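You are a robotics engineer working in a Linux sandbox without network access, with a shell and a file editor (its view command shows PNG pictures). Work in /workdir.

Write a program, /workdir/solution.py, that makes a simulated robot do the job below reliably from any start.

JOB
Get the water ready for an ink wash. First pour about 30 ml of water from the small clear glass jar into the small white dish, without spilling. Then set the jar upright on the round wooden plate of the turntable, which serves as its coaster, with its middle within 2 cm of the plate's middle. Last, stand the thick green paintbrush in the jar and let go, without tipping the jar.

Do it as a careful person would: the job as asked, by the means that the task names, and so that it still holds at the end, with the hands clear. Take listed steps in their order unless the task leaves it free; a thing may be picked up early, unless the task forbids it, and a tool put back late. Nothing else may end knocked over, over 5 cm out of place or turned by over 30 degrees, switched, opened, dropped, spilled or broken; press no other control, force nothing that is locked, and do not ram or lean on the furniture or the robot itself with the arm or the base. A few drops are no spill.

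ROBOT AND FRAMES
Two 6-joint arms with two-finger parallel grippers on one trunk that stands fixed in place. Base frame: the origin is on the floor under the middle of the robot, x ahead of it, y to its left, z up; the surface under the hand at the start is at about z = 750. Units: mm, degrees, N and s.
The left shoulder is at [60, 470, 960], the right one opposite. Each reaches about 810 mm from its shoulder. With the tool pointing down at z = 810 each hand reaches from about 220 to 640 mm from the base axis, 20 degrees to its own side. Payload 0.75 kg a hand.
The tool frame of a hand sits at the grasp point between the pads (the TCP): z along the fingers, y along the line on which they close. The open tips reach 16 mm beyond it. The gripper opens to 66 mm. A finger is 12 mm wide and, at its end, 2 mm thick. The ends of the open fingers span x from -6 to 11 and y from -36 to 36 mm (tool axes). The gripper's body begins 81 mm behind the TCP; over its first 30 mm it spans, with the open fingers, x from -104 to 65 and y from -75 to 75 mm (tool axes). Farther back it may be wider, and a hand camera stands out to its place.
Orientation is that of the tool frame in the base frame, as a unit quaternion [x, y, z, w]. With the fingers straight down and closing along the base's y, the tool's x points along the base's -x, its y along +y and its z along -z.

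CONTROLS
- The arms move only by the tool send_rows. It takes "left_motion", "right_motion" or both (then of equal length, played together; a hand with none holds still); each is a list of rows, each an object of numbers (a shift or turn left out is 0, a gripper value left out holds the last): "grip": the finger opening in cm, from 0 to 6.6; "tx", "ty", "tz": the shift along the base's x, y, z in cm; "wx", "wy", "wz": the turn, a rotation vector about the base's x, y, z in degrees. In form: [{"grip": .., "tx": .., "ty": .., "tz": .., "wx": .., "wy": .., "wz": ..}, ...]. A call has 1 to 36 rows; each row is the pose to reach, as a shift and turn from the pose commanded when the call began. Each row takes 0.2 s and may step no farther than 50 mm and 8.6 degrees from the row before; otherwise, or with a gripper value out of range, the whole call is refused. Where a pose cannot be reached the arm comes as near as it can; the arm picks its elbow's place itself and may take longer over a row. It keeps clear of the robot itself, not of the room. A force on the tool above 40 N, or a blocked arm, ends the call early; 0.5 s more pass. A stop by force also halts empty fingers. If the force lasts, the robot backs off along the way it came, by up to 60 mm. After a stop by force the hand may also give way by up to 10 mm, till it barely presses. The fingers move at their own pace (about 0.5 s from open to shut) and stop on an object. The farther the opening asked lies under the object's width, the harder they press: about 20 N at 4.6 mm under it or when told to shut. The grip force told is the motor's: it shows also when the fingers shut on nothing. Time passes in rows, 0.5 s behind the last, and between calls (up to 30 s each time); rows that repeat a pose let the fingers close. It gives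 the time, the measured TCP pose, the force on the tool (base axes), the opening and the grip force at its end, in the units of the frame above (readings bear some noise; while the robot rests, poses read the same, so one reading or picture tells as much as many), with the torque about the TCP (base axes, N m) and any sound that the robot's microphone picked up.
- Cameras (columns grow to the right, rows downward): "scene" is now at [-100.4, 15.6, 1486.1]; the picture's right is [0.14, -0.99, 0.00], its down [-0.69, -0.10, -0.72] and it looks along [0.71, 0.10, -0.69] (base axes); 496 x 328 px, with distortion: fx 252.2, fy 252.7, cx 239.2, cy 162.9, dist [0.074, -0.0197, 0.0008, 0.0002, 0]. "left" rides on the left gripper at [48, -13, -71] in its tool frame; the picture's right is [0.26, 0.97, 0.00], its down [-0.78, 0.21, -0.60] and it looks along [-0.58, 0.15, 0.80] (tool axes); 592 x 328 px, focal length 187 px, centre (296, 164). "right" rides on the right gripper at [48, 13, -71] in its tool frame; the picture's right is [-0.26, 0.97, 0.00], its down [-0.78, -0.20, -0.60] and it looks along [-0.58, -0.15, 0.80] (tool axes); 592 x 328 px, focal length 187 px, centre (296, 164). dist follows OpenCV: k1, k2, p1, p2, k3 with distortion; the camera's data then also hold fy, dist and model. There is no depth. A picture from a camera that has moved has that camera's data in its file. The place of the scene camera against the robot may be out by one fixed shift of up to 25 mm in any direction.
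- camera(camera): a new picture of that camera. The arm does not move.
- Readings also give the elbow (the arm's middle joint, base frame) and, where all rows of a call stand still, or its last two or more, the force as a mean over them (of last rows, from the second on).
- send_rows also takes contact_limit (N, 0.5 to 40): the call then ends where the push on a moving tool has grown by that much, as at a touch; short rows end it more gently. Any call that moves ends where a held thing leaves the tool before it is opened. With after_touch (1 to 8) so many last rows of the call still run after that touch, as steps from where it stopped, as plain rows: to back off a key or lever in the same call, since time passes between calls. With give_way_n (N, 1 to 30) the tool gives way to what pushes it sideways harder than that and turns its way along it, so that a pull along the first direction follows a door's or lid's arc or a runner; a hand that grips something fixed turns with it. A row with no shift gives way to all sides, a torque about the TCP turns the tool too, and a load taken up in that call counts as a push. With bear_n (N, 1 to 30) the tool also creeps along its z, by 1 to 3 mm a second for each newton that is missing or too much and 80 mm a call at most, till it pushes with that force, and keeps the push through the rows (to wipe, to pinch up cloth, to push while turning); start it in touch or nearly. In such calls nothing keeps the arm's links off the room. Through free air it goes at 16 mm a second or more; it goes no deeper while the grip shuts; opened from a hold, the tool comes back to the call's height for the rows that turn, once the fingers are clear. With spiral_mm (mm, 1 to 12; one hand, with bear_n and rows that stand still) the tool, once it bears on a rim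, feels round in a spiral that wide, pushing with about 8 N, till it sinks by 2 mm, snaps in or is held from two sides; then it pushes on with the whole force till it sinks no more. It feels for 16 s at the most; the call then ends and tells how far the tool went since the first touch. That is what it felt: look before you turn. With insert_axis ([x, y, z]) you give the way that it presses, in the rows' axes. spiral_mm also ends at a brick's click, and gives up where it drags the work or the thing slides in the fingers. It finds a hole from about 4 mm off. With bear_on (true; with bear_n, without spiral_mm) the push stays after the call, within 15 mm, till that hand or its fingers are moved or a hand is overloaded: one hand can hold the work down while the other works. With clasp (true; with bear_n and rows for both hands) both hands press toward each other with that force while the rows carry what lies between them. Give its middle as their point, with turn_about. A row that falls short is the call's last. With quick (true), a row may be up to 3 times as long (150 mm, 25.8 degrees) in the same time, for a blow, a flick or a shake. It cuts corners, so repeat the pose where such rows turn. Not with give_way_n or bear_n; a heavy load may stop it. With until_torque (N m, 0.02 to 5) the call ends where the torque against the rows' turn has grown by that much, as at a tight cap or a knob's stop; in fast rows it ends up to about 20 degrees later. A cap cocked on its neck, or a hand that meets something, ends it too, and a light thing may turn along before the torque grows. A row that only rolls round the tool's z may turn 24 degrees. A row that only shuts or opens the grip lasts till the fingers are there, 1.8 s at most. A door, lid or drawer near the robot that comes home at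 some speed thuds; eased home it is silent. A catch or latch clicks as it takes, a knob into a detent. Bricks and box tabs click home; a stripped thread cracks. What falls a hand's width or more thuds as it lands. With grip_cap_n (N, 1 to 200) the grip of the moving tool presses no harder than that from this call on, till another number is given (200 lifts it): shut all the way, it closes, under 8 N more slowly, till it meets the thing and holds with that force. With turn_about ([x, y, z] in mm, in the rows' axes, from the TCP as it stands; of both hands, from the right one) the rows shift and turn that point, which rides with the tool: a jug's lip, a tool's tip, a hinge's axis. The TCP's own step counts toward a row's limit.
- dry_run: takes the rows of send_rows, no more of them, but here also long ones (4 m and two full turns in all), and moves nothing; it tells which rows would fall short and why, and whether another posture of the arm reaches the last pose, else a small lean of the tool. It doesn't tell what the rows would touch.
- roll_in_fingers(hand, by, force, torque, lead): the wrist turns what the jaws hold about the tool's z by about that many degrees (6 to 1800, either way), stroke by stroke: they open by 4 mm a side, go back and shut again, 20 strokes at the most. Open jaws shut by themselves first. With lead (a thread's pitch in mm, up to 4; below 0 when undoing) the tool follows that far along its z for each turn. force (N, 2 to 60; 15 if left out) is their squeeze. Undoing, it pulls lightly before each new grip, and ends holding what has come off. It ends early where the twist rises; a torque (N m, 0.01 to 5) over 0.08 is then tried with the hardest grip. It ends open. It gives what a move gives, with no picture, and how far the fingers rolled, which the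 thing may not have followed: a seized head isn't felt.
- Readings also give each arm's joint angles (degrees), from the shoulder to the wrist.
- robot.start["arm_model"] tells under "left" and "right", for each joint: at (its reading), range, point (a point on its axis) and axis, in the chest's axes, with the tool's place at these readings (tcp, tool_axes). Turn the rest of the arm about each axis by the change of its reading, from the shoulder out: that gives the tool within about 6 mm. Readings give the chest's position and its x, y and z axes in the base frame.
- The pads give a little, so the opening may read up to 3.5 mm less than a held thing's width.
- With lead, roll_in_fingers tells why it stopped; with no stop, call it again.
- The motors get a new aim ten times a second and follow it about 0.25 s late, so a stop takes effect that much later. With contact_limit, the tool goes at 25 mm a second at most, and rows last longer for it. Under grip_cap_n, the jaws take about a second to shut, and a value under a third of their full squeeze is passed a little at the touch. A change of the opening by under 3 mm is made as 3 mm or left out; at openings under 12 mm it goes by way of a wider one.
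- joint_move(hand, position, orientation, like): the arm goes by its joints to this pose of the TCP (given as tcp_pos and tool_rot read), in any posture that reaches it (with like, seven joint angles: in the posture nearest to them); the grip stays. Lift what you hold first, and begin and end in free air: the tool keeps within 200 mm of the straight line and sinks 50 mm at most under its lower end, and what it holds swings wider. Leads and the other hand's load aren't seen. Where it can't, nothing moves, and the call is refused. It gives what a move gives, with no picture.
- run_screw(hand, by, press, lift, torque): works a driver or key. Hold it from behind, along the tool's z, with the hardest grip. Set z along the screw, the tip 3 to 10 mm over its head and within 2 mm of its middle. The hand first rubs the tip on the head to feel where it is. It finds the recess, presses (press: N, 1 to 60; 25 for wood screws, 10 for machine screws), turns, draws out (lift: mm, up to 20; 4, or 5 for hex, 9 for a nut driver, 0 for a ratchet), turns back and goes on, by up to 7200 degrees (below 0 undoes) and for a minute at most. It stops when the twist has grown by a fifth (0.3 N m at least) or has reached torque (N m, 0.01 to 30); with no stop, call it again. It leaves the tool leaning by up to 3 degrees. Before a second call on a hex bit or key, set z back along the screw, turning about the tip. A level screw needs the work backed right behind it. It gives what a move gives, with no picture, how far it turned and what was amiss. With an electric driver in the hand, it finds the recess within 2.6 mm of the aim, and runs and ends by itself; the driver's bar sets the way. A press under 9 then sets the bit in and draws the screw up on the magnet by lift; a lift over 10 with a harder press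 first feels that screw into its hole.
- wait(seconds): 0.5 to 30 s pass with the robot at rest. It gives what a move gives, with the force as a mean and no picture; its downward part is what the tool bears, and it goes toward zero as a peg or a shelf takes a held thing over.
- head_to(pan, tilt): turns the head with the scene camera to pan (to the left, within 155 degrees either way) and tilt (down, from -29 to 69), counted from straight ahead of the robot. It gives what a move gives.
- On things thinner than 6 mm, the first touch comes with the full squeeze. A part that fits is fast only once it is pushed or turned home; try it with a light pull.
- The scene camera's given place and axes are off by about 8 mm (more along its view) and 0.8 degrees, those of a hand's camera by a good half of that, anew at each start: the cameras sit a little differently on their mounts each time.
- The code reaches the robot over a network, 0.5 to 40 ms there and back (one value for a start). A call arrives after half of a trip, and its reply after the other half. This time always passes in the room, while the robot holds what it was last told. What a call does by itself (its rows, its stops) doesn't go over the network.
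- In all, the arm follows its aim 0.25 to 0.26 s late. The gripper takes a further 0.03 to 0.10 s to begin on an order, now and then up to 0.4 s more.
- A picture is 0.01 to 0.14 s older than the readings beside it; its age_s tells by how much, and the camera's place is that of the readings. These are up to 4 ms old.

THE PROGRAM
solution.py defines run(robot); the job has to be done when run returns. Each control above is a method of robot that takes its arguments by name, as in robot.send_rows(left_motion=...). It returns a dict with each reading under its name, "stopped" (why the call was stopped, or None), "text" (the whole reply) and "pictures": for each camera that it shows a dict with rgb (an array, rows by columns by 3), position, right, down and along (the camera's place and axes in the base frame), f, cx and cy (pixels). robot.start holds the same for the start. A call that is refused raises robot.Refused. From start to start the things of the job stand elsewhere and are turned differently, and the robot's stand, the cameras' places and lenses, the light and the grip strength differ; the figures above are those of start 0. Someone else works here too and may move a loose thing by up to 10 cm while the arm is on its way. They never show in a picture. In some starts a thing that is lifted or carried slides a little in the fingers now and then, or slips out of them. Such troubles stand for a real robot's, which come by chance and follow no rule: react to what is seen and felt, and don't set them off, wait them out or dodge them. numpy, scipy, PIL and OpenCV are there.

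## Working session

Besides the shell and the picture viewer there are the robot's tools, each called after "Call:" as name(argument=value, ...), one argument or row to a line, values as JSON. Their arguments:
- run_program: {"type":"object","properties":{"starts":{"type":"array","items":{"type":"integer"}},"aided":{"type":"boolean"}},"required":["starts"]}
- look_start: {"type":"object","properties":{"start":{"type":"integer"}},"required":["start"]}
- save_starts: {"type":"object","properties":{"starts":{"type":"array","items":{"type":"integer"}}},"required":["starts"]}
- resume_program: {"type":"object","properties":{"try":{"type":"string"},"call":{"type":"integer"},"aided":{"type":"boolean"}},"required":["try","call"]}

Start 0 reads:
time: 0.0
left_tcp_pos: [309.7, 172.3, 1117.1]
left_tool_rot: [0.001, 1.0, 0.004, -0.004]
left_contact_force: [-0.6, -0.2, 0.1]
left_ft_torque: [0.02, -0.02, 0.0]
left_gripper_width: 66.0
left_grasp_force: 0.2
left_joint angles: [50.0, 7.5, 0.0, 69.6, 0.0, 103.6, 49.9]
left_elbow: [123.1, 395.0, 1250.0]
right_tcp_pos: [340.1, -98.2, 1023.6]
right_tool_rot: [0.0, 1.0, -0.005, -0.003]
right_contact_force: [0.2, 1.0, 0.9]
right_ft_torque: [0.02, -0.01, -0.02]
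right_gripper_width: 66.0
right_grasp_force: 0.1
right_joint angles: [53.1, 22.2, 0.0, 66.3, -0.1, 92.2, 53.0]
right_elbow: [161.1, -334.9, 1215.0]
chest position: [-0.0, 0.1, 960.2]
chest axes: [[1.0, -0.0002, 0.0], [0.0002, 1.0, 0.0], [0.0, 0.0, 1.0]]
head pan, tilt: [8.3, 43.9]
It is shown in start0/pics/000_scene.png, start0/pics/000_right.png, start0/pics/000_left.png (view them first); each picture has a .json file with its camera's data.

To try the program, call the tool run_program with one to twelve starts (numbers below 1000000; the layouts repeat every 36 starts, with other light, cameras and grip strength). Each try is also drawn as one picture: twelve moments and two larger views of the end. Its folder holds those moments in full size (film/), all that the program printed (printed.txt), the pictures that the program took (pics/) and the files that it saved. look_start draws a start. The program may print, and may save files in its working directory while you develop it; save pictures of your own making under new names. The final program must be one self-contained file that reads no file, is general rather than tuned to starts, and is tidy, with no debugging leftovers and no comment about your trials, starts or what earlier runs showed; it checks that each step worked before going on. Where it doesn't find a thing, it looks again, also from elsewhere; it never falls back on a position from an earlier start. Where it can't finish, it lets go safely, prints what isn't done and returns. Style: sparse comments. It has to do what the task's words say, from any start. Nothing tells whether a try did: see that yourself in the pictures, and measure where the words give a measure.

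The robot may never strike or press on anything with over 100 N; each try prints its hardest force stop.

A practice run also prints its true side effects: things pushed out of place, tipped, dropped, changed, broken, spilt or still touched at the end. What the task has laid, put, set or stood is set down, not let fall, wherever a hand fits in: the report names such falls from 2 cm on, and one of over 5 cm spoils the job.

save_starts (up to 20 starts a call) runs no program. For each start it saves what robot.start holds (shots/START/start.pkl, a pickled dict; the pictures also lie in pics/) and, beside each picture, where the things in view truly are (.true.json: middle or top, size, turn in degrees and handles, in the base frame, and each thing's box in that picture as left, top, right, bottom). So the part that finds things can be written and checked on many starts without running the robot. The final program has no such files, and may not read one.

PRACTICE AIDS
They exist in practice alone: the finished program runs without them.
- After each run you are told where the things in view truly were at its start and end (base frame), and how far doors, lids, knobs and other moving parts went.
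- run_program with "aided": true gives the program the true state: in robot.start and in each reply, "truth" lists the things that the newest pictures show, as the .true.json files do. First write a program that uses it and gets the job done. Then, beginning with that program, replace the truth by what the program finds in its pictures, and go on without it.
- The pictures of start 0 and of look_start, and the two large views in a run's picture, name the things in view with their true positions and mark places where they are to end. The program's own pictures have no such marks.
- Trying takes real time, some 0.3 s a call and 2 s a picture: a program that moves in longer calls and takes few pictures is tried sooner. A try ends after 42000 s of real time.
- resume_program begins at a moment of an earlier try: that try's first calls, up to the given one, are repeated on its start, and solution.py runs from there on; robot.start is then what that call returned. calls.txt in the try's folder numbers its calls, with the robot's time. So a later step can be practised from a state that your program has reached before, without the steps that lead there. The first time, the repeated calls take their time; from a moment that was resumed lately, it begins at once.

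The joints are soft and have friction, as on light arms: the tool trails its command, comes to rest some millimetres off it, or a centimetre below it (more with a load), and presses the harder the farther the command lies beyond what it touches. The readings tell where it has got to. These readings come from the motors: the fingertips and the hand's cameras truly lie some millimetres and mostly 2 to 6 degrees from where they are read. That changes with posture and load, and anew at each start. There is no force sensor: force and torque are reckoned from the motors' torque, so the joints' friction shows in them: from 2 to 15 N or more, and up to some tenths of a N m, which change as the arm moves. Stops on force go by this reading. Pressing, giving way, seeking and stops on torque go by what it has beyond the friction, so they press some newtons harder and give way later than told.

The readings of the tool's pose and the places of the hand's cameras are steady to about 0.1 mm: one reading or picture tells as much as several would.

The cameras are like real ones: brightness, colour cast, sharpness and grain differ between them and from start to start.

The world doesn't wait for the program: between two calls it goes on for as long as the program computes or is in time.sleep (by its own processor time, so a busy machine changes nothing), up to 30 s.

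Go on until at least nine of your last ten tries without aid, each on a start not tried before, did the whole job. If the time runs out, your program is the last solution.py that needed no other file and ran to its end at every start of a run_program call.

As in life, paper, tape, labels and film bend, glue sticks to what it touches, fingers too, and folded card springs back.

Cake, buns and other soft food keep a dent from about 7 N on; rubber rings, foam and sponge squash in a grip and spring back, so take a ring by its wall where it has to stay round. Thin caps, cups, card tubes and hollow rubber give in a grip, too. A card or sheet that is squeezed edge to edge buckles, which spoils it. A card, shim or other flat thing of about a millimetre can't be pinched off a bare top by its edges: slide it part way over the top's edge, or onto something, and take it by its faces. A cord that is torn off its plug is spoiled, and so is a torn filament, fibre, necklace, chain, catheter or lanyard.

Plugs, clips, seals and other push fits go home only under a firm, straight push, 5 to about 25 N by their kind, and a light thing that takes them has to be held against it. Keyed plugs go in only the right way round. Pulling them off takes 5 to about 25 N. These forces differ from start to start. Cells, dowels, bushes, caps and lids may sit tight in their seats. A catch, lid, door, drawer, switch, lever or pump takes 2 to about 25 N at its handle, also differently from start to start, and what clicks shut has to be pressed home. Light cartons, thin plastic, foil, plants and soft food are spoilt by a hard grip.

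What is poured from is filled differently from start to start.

```bash
cd /workdir; ls -laR . | head -50; cat start0/pics/*.json; nproc; free -g; python3 -V
```

```text
.:
total 16
drwxr-xr-x  4 agent agent 4096 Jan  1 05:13 .
drwxr-xr-x 22 root  root  4096 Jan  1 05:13 ..
drwxr-xr-x  2 agent agent 4096 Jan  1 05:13 pics
drwxr-xr-x  3 agent agent 4096 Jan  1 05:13 start0

./pics:
total 8
drwxr-xr-x 2 agent agent 4096 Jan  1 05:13 .
drwxr-xr-x 4 agent agent 4096 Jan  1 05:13 ..

./start0:
total 12
drwxr-xr-x 3 agent agent 4096 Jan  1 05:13 .
drwxr-xr-x 4 agent agent 4096 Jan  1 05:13 ..
drwxr-xr-x 2 agent agent 4096 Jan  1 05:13 pics

./start0/pics:
total 740
drwxr-xr-x 2 agent agent   4096 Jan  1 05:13 .
drwxr-xr-x 3 agent agent   4096 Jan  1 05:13 ..
-rw-r--r-- 1 agent agent    196 Jan  1  1970 000_left.json
-rw-r--r-- 1 agent agent 227803 Jan  1  1970 000_left.png
-rw-r--r-- 1 agent agent    198 Jan  1  1970 000_right.json
-rw-r--r-- 1 agent agent 277113 Jan  1  1970 000_right.png
-rw-r--r-- 1 agent agent    268 Jan  1  1970 000_scene.json
-rw-r--r-- 1 agent agent 229153 Jan  1  1970 000_scene.png
{"position": [261.5, 160.8, 1188.4], "right": [-0.2554, 0.9667, 0.0118], "down": [0.7787, 0.1984, 0.5951], "along": [0.5729, 0.1612, -0.8036], "f": 187.3, "cx": 296.0, "cy": 164.0, "age_s": 0.102}{"position": [291.4, -84.3, 1094.7], "right": [0.2538, 0.9672, -0.0097], "down": [0.7785, -0.1983, 0.5955], "along": [0.5741, -0.1586, -0.8033], "f": 187.3, "cx": 296.0, "cy": 164.0, "age_s": 0.119}{"position": [-100.4, 15.6, 1486.1], "right": [0.1443, -0.9895, 0.0], "down": [-0.6856, -0.1, -0.721], "along": [0.7135, 0.104, -0.6929], "f": 252.2, "cx": 239.2, "cy": 162.9, "fy": 252.7, "dist": [0.074, -0.0197, 0.0008, 0.0002, 0], "model": "radial", "age_s": 0.114}2
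               total        used        free      shared  buff/cache   available
Mem:               3           0           3           0           0           3
Swap:              0           0           0
Python 3.13.15
```

View /workdir/start0/pics/000_scene.png

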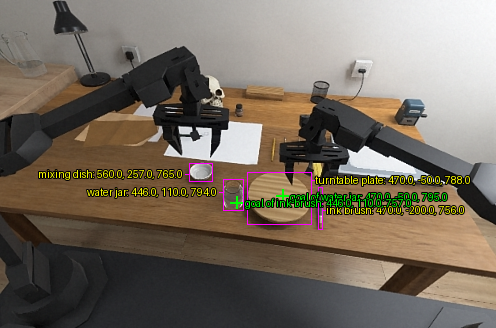

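View /workdir/start0/pics/000_right.png

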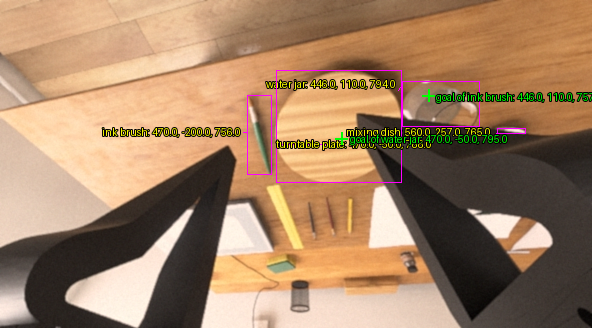

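View /workdir/start0/pics/000_left.png

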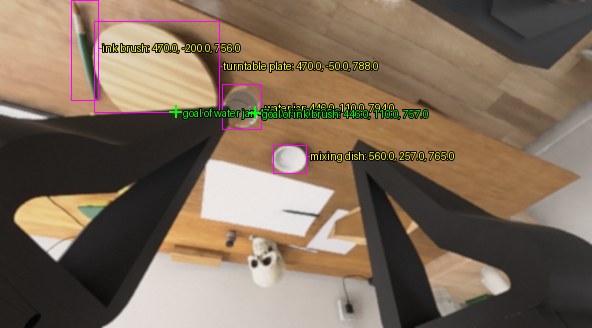

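Call:
save_starts(
  starts=[0,1,2,3,4,5,6,7,8,9,10,11,12,13,14,15,16,17,18,19],
)

```text
shots/0: start.pkl, pics/000_scene.true.json, pics/000_right.true.json, pics/000_left.true.json
shots/1: start.pkl, pics/000_scene.true.json, pics/000_right.true.json, pics/000_left.true.json
shots/2: start.pkl, pics/000_scene.true.json, pics/000_right.true.json, pics/000_left.true.json
shots/3: start.pkl, pics/000_scene.true.json, pics/000_right.true.json, pics/000_left.true.json
shots/4: start.pkl, pics/000_scene.true.json, pics/000_right.true.json, pics/000_left.true.json
shots/5: start.pkl, pics/000_scene.true.json, pics/000_right.true.json, pics/000_left.true.json
shots/6: start.pkl, pics/000_scene.true.json, pics/000_right.true.json, pics/000_left.true.json
shots/7: start.pkl, pics/000_scene.true.json, pics/000_right.true.json, pics/000_left.true.json
shots/8: start.pkl, pics/000_scene.true.json, pics/000_right.true.json, pics/000_left.true.json
shots/9: start.pkl, pics/000_scene.true.json, pics/000_right.true.json, pics/000_left.true.json
shots/10: start.pkl, pics/000_scene.true.json, pics/000_right.true.json, pics/000_left.true.json
shots/11: start.pkl, pics/000_scene.true.json, pics/000_right.true.json, pics/000_left.true.json
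shots/12: start.pkl, pics/000_scene.true.json, pics/000_right.true.json, pics/000_left.true.json
shots/13: start.pkl, pics/000_scene.true.json, pics/000_right.true.json, pics/000_left.true.json
shots/14: start.pkl, pics/000_scene.true.json, pics/000_right.true.json, pics/000_left.true.json
shots/15: start.pkl, pics/000_scene.true.json, pics/000_right.true.json, pics/000_left.true.json
shots/16: start.pkl, pics/000_scene.true.json, pics/000_right.true.json, pics/000_left.true.json
shots/17: start.pkl, pics/000_scene.true.json, pics/000_right.true.json, pics/000_left.true.json
shots/18: start.pkl, pics/000_scene.true.json, pics/000_right.true.json, pics/000_left.true.json
shots/19: start.pkl, pics/000_scene.true.json, pics/000_right.true.json, pics/000_left.true.json
```

```bash
cd /workdir; ls -R shots/0; cat shots/0/pics/000_scene.true.json; echo; cat shots/1/pics/000_scene.true.json; python3 -c "
import pickle
d=pickle.load(open('shots/0/start.pkl','rb'))
for k,v in d.items():
    if k=='pictures':
        for c,p in v.items():
            print(c,{a:(b if a!='rgb' else b.shape) for a,b in p.items()})
    else: print(k,repr(v))
"; pip list 2>/dev/null
```

```text
shots/0:
pics
start.pkl

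shots/0/pics:
000_left.json
000_left.png
000_left.true.json
000_right.json
000_right.png
000_right.true.json
000_scene.json
000_scene.png
000_scene.true.json
{"time_s": 0.0, "things": [{"name": "water jar", "centre": [446.0, 110.0, 794.0], "size": [70.0, 70.0, 88.0], "yaw": -104.0, "tilt": 0, "foot_top_z": [750.0, 838.0], "box": [223, 179, 243, 210]}, {"name": "mixing dish", "centre": [560.0, 257.0, 765.0], "size": [90.0, 88.0, 29.0], "yaw": -76.0, "tilt": 0, "foot_top_z": [750.0, 779.0], "box": [189, 163, 212, 181]}, {"name": "turntable", "top": [470.0, -50.0, 795.0], "size": [156.0, 156.0], "yaw": -90.0}, {"name": "ink brush", "centre": [470.0, -200.0, 756.0], "size": [15.0, 15.0, 190.0], "yaw": -90.0, "tilt": 92, "foot_top_z": [744.0, 769.0], "box": [318, 187, 322, 229]}, {"name": "turntable plate", "centre": [470.0, -50.0, 788.0], "handles": [[364.0, -50.0, 788.0]], "moves": "turns", "axis": [0.0, 0.0, 1.0], "pivot": [470.0, -50.0, 750.0], "now": -0.0, "shut_open": [0.0, 360.0], "box": [247, 172, 311, 224]}]}
{"time_s": 0.0, "things": [{"name": "water jar", "centre": [373.0, 127.0, 794.0], "size": [70.0, 70.0, 88.0], "yaw": 153.0, "tilt": 0, "foot_top_z": [750.0, 838.0], "box": [243, 198, 259, 222]}, {"name": "mixing dish", "centre": [558.0, 302.0, 765.0], "size": [90.0, 88.0, 29.0], "yaw": -18.0, "tilt": 0, "foot_top_z": [750.0, 779.0], "box": [220, 172, 237, 184]}, {"name": "turntable", "top": [470.0, -100.0, 795.0], "size": [156.0, 156.0], "yaw": -90.0}, {"name": "ink brush", "centre": [470.0, -250.0, 756.0], "size": [15.0, 15.0, 190.0], "yaw": -90.0, "tilt": 92, "foot_top_z": [744.0, 769.0], "box": [334, 204, 339, 238]}, {"name": "turntable plate", "centre": [470.0, -100.0, 788.0], "handles": [[364.0, -100.0, 788.0]], "moves": "turns", "axis": [0.0, 0.0, 1.0], "pivot":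 [470.0, -100.0, 750.0], "now": -0.0, "shut_open": [0.0, 360.0], "box": [278, 187, 330, 229]}]}stopped None
text 'time: 0.0\nleft_tcp_pos: [309.7, 172.3, 1117.1]\nleft_tool_rot: [0.001, 1.0, 0.004, -0.004]\nleft_contact_force: [-0.6, -0.2, 0.1]\nleft_ft_torque: [0.02, -0.02, 0.0]\nleft_gripper_width: 66.0\nleft_grasp_force: 0.2\nleft_joint angles: [50.0, 7.5, 0.0, 69.6, 0.0, 103.6, 49.9]\nleft_elbow: [123.1, 395.0, 1250.0]\nright_tcp_pos: [340.1, -98.2, 1023.6]\nright_tool_rot: [0.0, 1.0, -0.005, -0.003]\nright_contact_force: [0.2, 1.0, 0.9]\nright_ft_torque: [0.02, -0.01, -0.02]\nright_gripper_width: 66.0\nright_grasp_force: 0.1\nright_joint angles: [53.1, 22.2, 0.0, 66.3, -0.1, 92.2, 53.0]\nright_elbow: [161.1, -334.9, 1215.0]\nchest position: [-0.0, 0.1, 960.2]\nchest axes: [[1.0, -0.0002, 0.0], [0.0002, 1.0, 0.0], [0.0, 0.0, 1.0]]\nhead pan, tilt: [8.3, 43.9]'
time 0.0
left_tcp_pos [309.7, 172.3, 1117.1]
left_tool_rot [0.001, 1.0, 0.004, -0.004]
left_contact_force [-0.6, -0.2, 0.1]
left_ft_torque [0.02, -0.02, 0.0]
left_gripper_width 66.0
left_grasp_force 0.2
left_joint angles [50.0, 7.5, 0.0, 69.6, 0.0, 103.6, 49.9]
left_elbow [123.1, 395.0, 1250.0]
right_tcp_pos [340.1, -98.2, 1023.6]
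right_tool_rot [0.0, 1.0, -0.005, -0.003]
right_contact_force [0.2, 1.0, 0.9]
right_ft_torque [0.02, -0.01, -0.02]
right_gripper_width 66.0
right_grasp_force 0.1
right_joint angles [53.1, 22.2, 0.0, 66.3, -0.1, 92.2, 53.0]
right_elbow [161.1, -334.9, 1215.0]
chest position [-0.0, 0.1, 960.2]
chest axes [[1.0, -0.0002, 0.0], [0.0002, 1.0, 0.0], [0.0, 0.0, 1.0]]
head pan, tilt [8.3, 43.9]
scene {'position': array([-100.4,   15.6, 1486.1]), 'right': array([ 0.1443, -0.9895,  0.    ]), 'down': array([-0.6856, -0.1   , -0.721 ]), 'along': array([ 0.7135,  0.104 , -0.6929]), 'f': 252.2, 'cx': 239.2, 'cy': 162.9, 'fy': 252.7, 'dist': array([ 0.074 , -0.0197,  0.0008,  0.0002,  0.    ]), 'model': 'radial', 'age_s': 0.114, 'rgb': (328, 496, 3)}
right {'position': array([ 291.4,  -84.3, 1094.7]), 'right': array([ 0.2538,  0.9672, -0.0097]), 'down': array([ 0.7785, -0.1983,  0.5955]), 'along': array([ 0.5741, -0.1586, -0.8033]), 'f': 187.3, 'cx': 296.0, 'cy': 164.0, 'age_s': 0.119, 'rgb': (328, 592, 3)}
left {'position': array([ 261.5,  160.8, 1188.4]), 'right': array([-0.2554,  0.9667,  0.0118]), 'down': array([0.7787, 0.1984, 0.5951]), 'along': array([ 0.5729,  0.1612, -0.8036]), 'f': 187.3, 'cx': 296.0, 'cy': 164.0, 'age_s': 0.102, 'rgb': (328, 592, 3)}
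arm_model {'left': {'at': [50.01, 7.53, 0.0, 69.55, 0.0, 103.58, 49.87], 'range': [[-175.0, 175.0], [-104.0, 70.0], [0.0, 0.0], [2.0, 178.0], [-175.0, 175.0], [-105.0, 126.0], [-175.0, 175.0]], 'point': [[60.0, 470.0, -48.0], [60.0, 470.0, 0.0], [60.0, 470.0, 0.0], [123.2, 394.7, 289.6], [248.5, 245.3, 334.4], [311.1, 170.6, 356.7], [310.3, 171.6, 252.0]], 'axis': [[0.0, 0.0, -1.0], [0.7662, 0.6426, 0.0], [0.0, 0.0, 0.0], [0.7662, 0.6426, 0.0], [-0.6263, 0.7468, -0.2237], [0.7662, 0.6426, 0.0], [0.0074, -0.0088, 0.9999]], 'slides': [False, False, False, False, False, False, False], 'tcp': [309.7, 172.4, 157.0], 'tool_axes': [[-1.0, 0.0017, 0.0066], [0.0018, 1.0, 0.0087], [-0.0066, 0.0088, -0.9999]]}, 'right': {'at': [53.07, 22.17, 0.0, 66.32, -0.09, 92.23, 52.96], 'range': [[-175.0, 175.0], [-104.0, 70.0], [0.0, 0.0], [2.0, 178.0], [-175.0, 175.0], [-105.0, 126.0], [-175.0, 175.0]], 'point': [[60.0, -470.0, -48.1], [60.0, -470.0, 0.0], [60.0, -470.0, 0.0], [161.2, -335.4, 255.3], [281.3, -175.6, 260.6], [341.4, -95.7, 263.2], [340.7, -96.8, 158.5]], 'axis': [[0.0, 0.0, 1.0], [-0.7994, 0.6008, 0.0], [0.0, 0.0, 0.0], [-0.7994, 0.6008, 0.0], [0.6006, 0.7991, 0.0263], [-0.7993, 0.6009, -0.0015], [-0.0064, -0.011, -0.9999]], 'slides': [False, False, False, False, False, False, False], 'tcp': [340.2, -97.9, 63.5], 'tool_axes': [[-1.0, -0.001, 0.0056], [-0.0011, 0.9999, -0.011], [-0.0056, -0.011, -0.9999]]}}
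```

Call:
save_starts(
  starts=[20,21,22,23,24,25,26,27,28,29,30,31,32,33,34,35],
)

```text
shots/20: start.pkl, pics/000_scene.true.json, pics/000_right.true.json, pics/000_left.true.json
shots/21: start.pkl, pics/000_scene.true.json, pics/000_right.true.json, pics/000_left.true.json
shots/22: start.pkl, pics/000_scene.true.json, pics/000_right.true.json, pics/000_left.true.json
shots/23: start.pkl, pics/000_scene.true.json, pics/000_right.true.json, pics/000_left.true.json
shots/24: start.pkl, pics/000_scene.true.json, pics/000_right.true.json, pics/000_left.true.json
shots/25: start.pkl, pics/000_scene.true.json, pics/000_right.true.json, pics/000_left.true.json
shots/26: start.pkl, pics/000_scene.true.json, pics/000_right.true.json, pics/000_left.true.json
shots/27: start.pkl, pics/000_scene.true.json, pics/000_right.true.json, pics/000_left.true.json
shots/28: start.pkl, pics/000_scene.true.json, pics/000_right.true.json, pics/000_left.true.json
shots/29: start.pkl, pics/000_scene.true.json, pics/000_right.true.json, pics/000_left.true.json
shots/30: start.pkl, pics/000_scene.true.json, pics/000_right.true.json, pics/000_left.true.json
shots/31: start.pkl, pics/000_scene.true.json, pics/000_right.true.json, pics/000_left.true.json
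shots/32: start.pkl, pics/000_scene.true.json, pics/000_right.true.json, pics/000_left.true.json
shots/33: start.pkl, pics/000_scene.true.json, pics/000_right.true.json, pics/000_left.true.json
shots/34: start.pkl, pics/000_scene.true.json, pics/000_right.true.json, pics/000_left.true.json
shots/35: start.pkl, pics/000_scene.true.json, pics/000_right.true.json, pics/000_left.true.json
```

```bash
cd /workdir; cat > summ.py <<'E'
import pickle,json,glob,os
import numpy as np
for s in sorted(int(x) for x in os.listdir('shots')):
    d=pickle.load(open(f'shots/{s}/start.pkl','rb'))
    T={}
    for c in ['scene','left','right']:
        for t in json.load(open(f'shots/{s}/pics/000_{c}.true.json'))['things']:
            T.setdefault(t['name'],t)
    o=f"{s:2d} "
    for n,t in T.items():
        if n=='turntable': o+=f"TT{t['top']} {t['size']} y{t['yaw']} "
        elif n=='turntable plate': continue
        else: o+=f"{n[:9]}{[int(v) for v in t['centre']]} {[int(v) for v in t['size']]} y{t['yaw']:.0f} "
    p=d['pictures']['scene']
    o+=f" cam{p['position']} f{p['f']} {p['rgb'].shape[:2]} {d['head pan, tilt']} ch{d['chest position']}"
    print(o)
    print('     ',d['left_tcp_pos'],d['right_tcp_pos'],d['pictures']['left']['f'],d['pictures']['left']['rgb'].shape)
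E
python3 summ.py
```

```text
 0 water jar[446, 110, 794] [70, 70, 88] y-104 mixing di[560, 257, 765] [90, 88, 29] y-76 TT[470.0, -50.0, 795.0] [156.0, 156.0] y-90.0 ink brush[470, -200, 756] [15, 15, 190] y-90  cam[-100.4   15.6 1486.1] f252.2 (328, 496) [8.3, 43.9] ch[-0.0, 0.1, 960.2]
      [309.7, 172.3, 1117.1] [340.1, -98.2, 1023.6] 187.3 (328, 592, 3)
 1 water jar[373, 127, 794] [70, 70, 88] y153 mixing di[558, 302, 765] [90, 88, 29] y-18 TT[470.0, -100.0, 795.0] [156.0, 156.0] y-90.0 ink brush[470, -250, 756] [15, 15, 190] y-90  cam[-101.2   34.8 1492. ] f182.0 (328, 496) [18.2, 40.8] ch[-0.0, 0.1, 960.1]
      [315.8, 160.4, 1091.2] [342.2, -89.4, 1022.4] 187.3 (328, 592, 3)
 2 water jar[408, 38, 794] [70, 70, 88] y32 mixing di[510, 286, 765] [90, 88, 29] y-79 TT[470.0, -100.0, 795.0] [156.0, 156.0] y-90.0 ink brush[470, -250, 756] [15, 15, 190] y-90  cam[ -98.9   11.4 1487.6] f238.7 (328, 496) [6.0, 43.1] ch[0.0, -0.1, 960.2]
      [328.0, 134.8, 1059.4] [326.6, -137.2, 1023.6] 187.3 (328, 592, 3)
 3 water jar[337, 164, 794] [70, 70, 88] y26 mixing di[511, 272, 765] [90, 88, 29] y-147 TT[420.0, -50.0, 795.0] [156.0, 156.0] y-90.0 ink brush[420, -200, 756] [15, 15, 190] y-90  cam[-108.8    4.5 1473.1] f244.0 (328, 496) [2.6, 51.1] ch[0.1, 0.0, 960.0]
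      [293.7, 198.3, 1139.3] [281.7, -68.6, 1055.0] 187.3 (328, 592, 3)
 4 water jar[360, 80, 794] [70, 70, 88] y-39 mixing di[578, 336, 765] [90, 88, 29] y-92 TT[470.0, -100.0, 795.0] [156.0, 156.0] y-90.0 ink brush[470, -250, 756] [15, 15, 190] y-90  cam[-109.2   29.3 1477.9] f202.6 (328, 496) [16.7, 48.3] ch[0.1, -0.1, 960.0]
      [322.7, 146.9, 1024.3] [327.0, -135.4, 1024.2] 187.3 (328, 592, 3)
 5 water jar[629, 137, 794] [70, 70, 88] y9 mixing di[528, 305, 765] [90, 88, 29] y106 TT[520.0, -100.0, 795.0] [156.0, 156.0] y-90.0 ink brush[520, -250, 756] [15, 15, 190] y-90  cam[-1.1550e+02 -6.0000e-01  1.4655e+03] f231.0 (328, 496) [-0.4, 55.6] ch[-0.1, 0.1, 960.0]
      [360.1, 213.0, 1023.8] [279.0, -80.3, 1062.4] 187.3 (328, 592, 3)
 6 water jar[412, 49, 794] [70, 70, 88] y109 mixing di[366, 220, 765] [90, 88, 29] y132 TT[470.0, -100.0, 795.0] [156.0, 156.0] y-90.0 ink brush[470, -250, 756] [15, 15, 190] y-90  cam[-113.1   -6.5 1468.3] f201.8 (328, 496) [-4.0, 53.9] ch[0.0, -0.1, 960.0]
      [372.8, 189.5, 1023.8] [332.8, -120.8, 1022.9] 187.3 (328, 592, 3)
 7 water jar[518, 61, 794] [70, 70, 88] y0 mixing di[576, 248, 765] [90, 88, 29] y-97 TT[520.0, -100.0, 795.0] [156.0, 156.0] y-90.0 ink brush[520, -250, 756] [15, 15, 190] y-90  cam[ -97.9   31.2 1496. ] f206.0 (328, 496) [15.9, 38.8] ch[-0.0, 0.1, 959.9]
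      [321.1, 149.6, 1024.4] [374.6, -185.9, 1023.7] 187.3 (328, 592, 3)
 8 water jar[552, 129, 794] [70, 70, 88] y171 mixing di[495, 264, 765] [90, 88, 29] y-114 TT[470.0, -100.0, 795.0] [156.0, 156.0] y-90.0 ink brush[470, -250, 756] [15, 15, 190] y-90  cam[-107.3   23.7 1478.4] f238.0 (328, 496) [13.3, 48.1] ch[0.0, -0.1, 959.9]
      [373.1, 188.6, 1023.4] [270.8, -103.6, 1075.7] 187.3 (328, 592, 3)
 9 water jar[479, 96, 794] [70, 70, 88] y-18 mixing di[536, 228, 765] [90, 88, 29] y152 TT[470.0, -50.0, 795.0] [156.0, 156.0] y-90.0 ink brush[470, -200, 756] [15, 15, 190] y-90  cam[-125.6   20.8 1458.5] f220.3 (328, 496) [14.3, 60.2] ch[-0.0, 0.2, 959.9]
      [320.8, 150.7, 1023.8] [264.5, -118.5, 1076.7] 187.3 (328, 592, 3)
10 water jar[492, 65, 794] [70, 70, 88] y95 mixing di[506, 271, 765] [90, 88, 29] y-126 TT[470.0, -150.0, 795.0] [156.0, 156.0] y-90.0 ink brush[470, -300, 756] [15, 15, 190] y-90  cam[-125.3   -1.5 1456.5] f187.1 (328, 496) [-1.1, 61.6] ch[-0.2, -0.1, 960.1]
      [329.5, 130.3, 1023.3] [363.0, -208.7, 1052.8] 187.3 (328, 592, 3)
11 water jar[550, 73, 794] [70, 70, 88] y64 mixing di[398, 314, 765] [90, 88, 29] y118 TT[470.0, -100.0, 795.0] [156.0, 156.0] y-90.0 ink brush[470, -250, 756] [15, 15, 190] y-90  cam[-117.5  -12.8 1464.4] f226.2 (328, 496) [-8.1, 56.3] ch[0.1, 0.1, 959.9]
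      [315.0, 163.1, 1084.4] [331.1, -124.2, 1023.8] 187.3 (328, 592, 3)
12 water jar[467, 70, 794] [70, 70, 88] y-104 mixing di[372, 345, 765] [90, 88, 29] y67 TT[420.0, -100.0, 795.0] [156.0, 156.0] y-90.0 ink brush[420, -250, 756] [15, 15, 190] y-90  cam[-116.    -5.9 1465.3] f246.6 (328, 496) [-3.7, 55.8] ch[-0.2, -0.2, 960.0]
      [302.3, 185.0, 1085.5] [336.9, -107.0, 1023.6] 187.3 (328, 592, 3)
13 water jar[577, 110, 794] [70, 70, 88] y-26 mixing di[401, 268, 765] [90, 88, 29] y89 TT[470.0, -100.0, 795.0] [156.0, 156.0] y-90.0 ink brush[470, -250, 756] [15, 15, 190] y-90  cam[ -98.6   24.3 1491.6] f198.5 (328, 496) [12.6, 41.0] ch[-0.2, -0.2, 959.9]
      [307.4, 176.2, 1063.3] [279.6, -76.3, 1073.9] 187.3 (328, 592, 3)
14 water jar[411, 146, 794] [70, 70, 88] y-116 mixing di[359, 347, 765] [90, 88, 29] y-19 TT[420.0, -50.0, 795.0] [156.0, 156.0] y-90.0 ink brush[420, -200, 756] [15, 15, 190] y-90  cam[-127.    22.5 1457.7] f219.5 (328, 496) [15.7, 60.8] ch[0.1, -0.0, 960.1]
      [343.0, 239.7, 1076.1] [285.8, -49.9, 1044.0] 187.3 (328, 592, 3)
15 water jar[402, 96, 794] [70, 70, 88] y-1 mixing di[547, 302, 765] [90, 88, 29] y-78 TT[470.0, -150.0, 795.0] [156.0, 156.0] y-90.0 ink brush[470, -300, 756] [15, 15, 190] y-90  cam[-102.1  -13.2 1483.1] f187.7 (328, 496) [-7.2, 45.5] ch[0.2, 0.0, 960.0]
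      [368.9, 197.5, 1024.0] [263.7, -120.2, 1086.8] 187.3 (328, 592, 3)
16 water jar[559, 96, 794] [70, 70, 88] y149 mixing di[423, 292, 765] [90, 88, 29] y-47 TT[470.0, -100.0, 795.0] [156.0, 156.0] y-90.0 ink brush[470, -250, 756] [15, 15, 190] y-90  cam[-103.6  -10.2 1480.3] f191.0 (328, 496) [-5.6, 47.0] ch[0.1, -0.0, 959.8]
      [355.8, 220.8, 1048.8] [273.8, -96.0, 1093.3] 187.3 (328, 592, 3)
17 water jar[377, 104, 794] [70, 70, 88] y-3 mixing di[487, 263, 765] [90, 88, 29] y-43 TT[470.0, -50.0, 795.0] [156.0, 156.0] y-90.0 ink brush[470, -200, 756] [15, 15, 190] y-90  cam[-118.3   11.8 1463.5] f235.1 (328, 496) [7.6, 56.9] ch[0.1, 0.2, 960.1]
      [322.7, 146.5, 1057.9] [273.1, -97.3, 1092.9] 187.3 (328, 592, 3)
18 water jar[519, 156, 794] [70, 70, 88] y-64 mixing di[534, 320, 765] [90, 88, 29] y173 TT[520.0, -50.0, 795.0] [156.0, 156.0] y-90.0 ink brush[520, -200, 756] [15, 15, 190] y-90  cam[-115.6    6.  1465.6] f213.9 (328, 496) [3.8, 55.6] ch[0.0, 0.0, 960.2]
      [365.8, 204.2, 1050.5] [331.2, -124.2, 1023.1] 187.3 (328, 592, 3)
19 water jar[582, 249, 794] [70, 70, 88] y117 mixing di[545, 396, 765] [90, 88, 29] y152 TT[520.0, -50.0, 795.0] [156.0, 156.0] y-90.0 ink brush[520, -200, 756] [15, 15, 190] y-90  cam[ -98.2    3.5 1487.7] f251.0 (328, 496) [1.8, 43.0] ch[-0.2, 0.1, 960.1]
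      [275.3, 224.0, 1138.6] [345.5, -77.6, 1022.9] 187.3 (328, 592, 3)
20 water jar[488, 59, 794] [70, 70, 88] y81 mixing di[525, 208, 765] [90, 88, 29] y-70 TT[470.0, -150.0, 795.0] [156.0, 156.0] y-90.0 ink brush[470, -300, 756] [15, 15, 190] y-90  cam[-118.9   -4.  1462.3] f188.0 (328, 496) [-2.6, 57.7] ch[-0.0, 0.0, 959.9]
      [338.9, 103.5, 1023.6] [371.0, -193.0, 1023.9] 187.3 (328, 592, 3)
21 water jar[551, 87, 794] [70, 70, 88] y38 mixing di[551, 234, 765] [90, 88, 29] y-173 TT[470.0, -100.0, 795.0] [156.0, 156.0] y-90.0 ink brush[470, -250, 756] [15, 15, 190] y-90  cam[ -96.7   16.7 1492.3] f221.9 (328, 496) [8.6, 40.7] ch[0.2, -0.0, 960.1]
      [313.7, 164.2, 1105.1] [273.1, -97.8, 1059.1] 187.3 (328, 592, 3)
22 water jar[444, 154, 794] [70, 70, 88] y165 mixing di[455, 290, 765] [90, 88, 29] y9 TT[470.0, -150.0, 795.0] [156.0, 156.0] y-90.0 ink brush[470, -300, 756] [15, 15, 190] y-90  cam[-109.3    3.9 1472.5] f223.9 (328, 496) [2.2, 51.4] ch[0.0, 0.0, 960.1]
      [312.3, 167.9, 1050.0] [338.3, -105.3, 1023.4] 187.3 (328, 592, 3)
23 water jar[496, 102, 794] [70, 70, 88] y-28 mixing di[550, 289, 765] [90, 88, 29] y-49 TT[520.0, -100.0, 795.0] [156.0, 156.0] y-90.0 ink brush[520, -250, 756] [15, 15, 190] y-90  cam[-115.3  -17.5 1467.5] f229.9 (328, 496) [-10.8, 54.4] ch[-0.2, -0.0, 960.0]
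      [315.4, 161.3, 1051.4] [333.0, -119.9, 1023.3] 187.3 (328, 592, 3)
24 water jar[527, 107, 794] [70, 70, 88] y-88 mixing di[477, 230, 765] [90, 88, 29] y-116 TT[470.0, -100.0, 795.0] [156.0, 156.0] y-90.0 ink brush[470, -250, 756] [15, 15, 190] y-90  cam[-112.9  -12.1 1469.2] f208.5 (328, 496) [-7.3, 53.4] ch[-0.1, 0.0, 960.1]
      [322.6, 146.6, 1024.0] [323.1, -144.3, 1024.6] 187.3 (328, 592, 3)
25 water jar[376, 141, 794] [70, 70, 88] y-30 mixing di[471, 328, 765] [90, 88, 29] y-146 TT[470.0, -100.0, 795.0] [156.0, 156.0] y-90.0 ink brush[470, -250, 756] [15, 15, 190] y-90  cam[-9.9200e+01  2.0000e-01  1.4861e+03] f204.4 (328, 496) [0.1, 43.9] ch[-0.0, 0.2, 960.0]
      [293.4, 198.9, 1131.7] [336.8, -109.2, 1023.2] 187.3 (328, 592, 3)
26 water jar[573, 146, 794] [70, 70, 88] y165 mixing di[371, 346, 765] [90, 88, 29] y-139 TT[470.0, -50.0, 795.0] [156.0, 156.0] y-90.0 ink brush[470, -200, 756] [15, 15, 190] y-90  cam[-118.    44.5 1474.6] f197.8 (328, 496) [26.5, 50.2] ch[-0.0, -0.0, 959.9]
      [366.0, 202.9, 1024.6] [284.1, -60.3, 1081.3] 187.3 (328, 592, 3)
27 water jar[338, 121, 794] [70, 70, 88] y48 mixing di[494, 99, 765] [90, 88, 29] y2 TT[420.0, -100.0, 795.0] [156.0, 156.0] y-90.0 ink brush[420, -250, 756] [15, 15, 190] y-90  cam[-101.9    4.6 1482.3] f198.9 (328, 496) [2.5, 45.9] ch[-0.0, 0.2, 960.1]
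      [337.3, 108.5, 1023.4] [320.4, -150.5, 1023.8] 187.3 (328, 592, 3)
28 water jar[429, 172, 794] [70, 70, 88] y-57 mixing di[583, 265, 765] [90, 88, 29] y-173 TT[520.0, -100.0, 795.0] [156.0, 156.0] y-90.0 ink brush[520, -250, 756] [15, 15, 190] y-90  cam[-122.6   -9.9 1459.4] f181.7 (328, 496) [-6.7, 59.7] ch[-0.0, 0.0, 960.1]
      [301.6, 185.9, 1076.2] [333.3, -120.1, 1024.2] 187.3 (328, 592, 3)
29 water jar[570, 94, 794] [70, 70, 88] y-25 mixing di[542, 245, 765] [90, 88, 29] y-26 TT[520.0, -50.0, 795.0] [156.0, 156.0] y-90.0 ink brush[520, -200, 756] [15, 15, 190] y-90  cam[-100.    10.6 1485.7] f238.5 (328, 496) [5.7, 44.1] ch[0.0, -0.0, 960.0]
      [368.3, 198.9, 1024.2] [334.7, -115.1, 1023.5] 187.3 (328, 592, 3)
30 water jar[435, 83, 794] [70, 70, 88] y-78 mixing di[460, 202, 765] [90, 88, 29] y178 TT[470.0, -100.0, 795.0] [156.0, 156.0] y-90.0 ink brush[470, -250, 756] [15, 15, 190] y-90  cam[ -98.   -22.5 1491.9] f254.6 (328, 496) [-11.7, 40.8] ch[0.1, -0.1, 959.8]
      [317.2, 158.1, 1046.6] [317.7, -157.0, 1084.3] 187.3 (328, 592, 3)
31 water jar[470, 159, 794] [70, 70, 88] y-20 mixing di[379, 284, 765] [90, 88, 29] y-23 TT[420.0, -50.0, 795.0] [156.0, 156.0] y-90.0 ink brush[420, -200, 756] [15, 15, 190] y-90  cam[-100.8   29.  1489.8] f207.8 (328, 496) [15.3, 41.9] ch[-0.0, -0.0, 960.0]
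      [333.1, 254.2, 1108.7] [284.9, -56.2, 1083.5] 187.3 (328, 592, 3)
32 water jar[436, 77, 794] [70, 70, 88] y100 mixing di[574, 304, 765] [90, 88, 29] y38 TT[470.0, -150.0, 795.0] [156.0, 156.0] y-90.0 ink brush[470, -300, 756] [15, 15, 190] y-90  cam[-1.2050e+02 -2.0000e-01  1.4607e+03] f214.6 (328, 496) [-0.2, 58.7] ch[-0.1, -0.0, 960.1]
      [337.7, 107.5, 1045.8] [325.0, -140.0, 1024.4] 187.3 (328, 592, 3)
33 water jar[322, 125, 794] [70, 70, 88] y87 mixing di[431, 242, 765] [90, 88, 29] y-82 TT[420.0, -150.0, 795.0] [156.0, 156.0] y-90.0 ink brush[420, -300, 756] [15, 15, 190] y-90  cam[-124.7  -15.5 1458.3] f217.8 (328, 496) [-10.7, 60.4] ch[-0.1, 0.1, 959.9]
      [316.8, 159.3, 1087.4] [268.7, -108.6, 1067.4] 187.3 (328, 592, 3)
34 water jar[375, 97, 794] [70, 70, 88] y66 mixing di[509, 245, 765] [90, 88, 29] y-88 TT[420.0, -150.0, 795.0] [156.0, 156.0] y-90.0 ink brush[420, -300, 756] [15, 15, 190] y-90  cam[-105.2    6.6 1477.8] f244.0 (328, 496) [3.7, 48.4] ch[0.1, 0.2, 960.2]
      [259.1, 130.6, 1099.3] [270.6, -104.9, 1091.8] 187.3 (328, 592, 3)
35 water jar[374, 143, 794] [70, 70, 88] y-133 mixing di[388, 323, 765] [90, 88, 29] y-150 TT[470.0, -100.0, 795.0] [156.0, 156.0] y-90.0 ink brush[470, -250, 756] [15, 15, 190] y-90  cam[-124.2   -2.8 1457.5] f208.1 (328, 496) [-1.9, 60.9] ch[0.1, -0.0, 960.1]
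      [360.1, 212.6, 1062.4] [346.4, -72.2, 1022.8] 187.3 (328, 592, 3)
```

```bash
cd /workdir; mkdir -p v; cat > mont.py <<'E'
import pickle,sys,numpy as np,cv2
def mont(ims,cols,path):
    h=max(i.shape[0] for i in ims); w=max(i.shape[1] for i in ims)
    rows=(len(ims)+cols-1)//cols
    o=np.zeros((rows*h,cols*w,3),np.uint8)
    for k,i in enumerate(ims):
        o[(k//cols)*h:(k//cols)*h+i.shape[0],(k%cols)*w:(k%cols)*w+i.shape[1]]=i
    cv2.imwrite(path,o[...,::-1])
if __name__=='__main__':
    ims=[pickle.load(open(f'shots/{s}/start.pkl','rb'))['pictures']['scene']['rgb'] for s in range(12)]
    mont(ims,3,'v/m1.png')
    d=pickle.load(open(f'shots/0/start.pkl','rb'))['pictures']
    mont([cv2.resize(d[c]['rgb'],None,fx=2.5,fy=2.5,interpolation=cv2.INTER_CUBIC) for c in ['left','right']],1,'v/m2.png')
E
python3 mont.py
```

```text
(no output)
```

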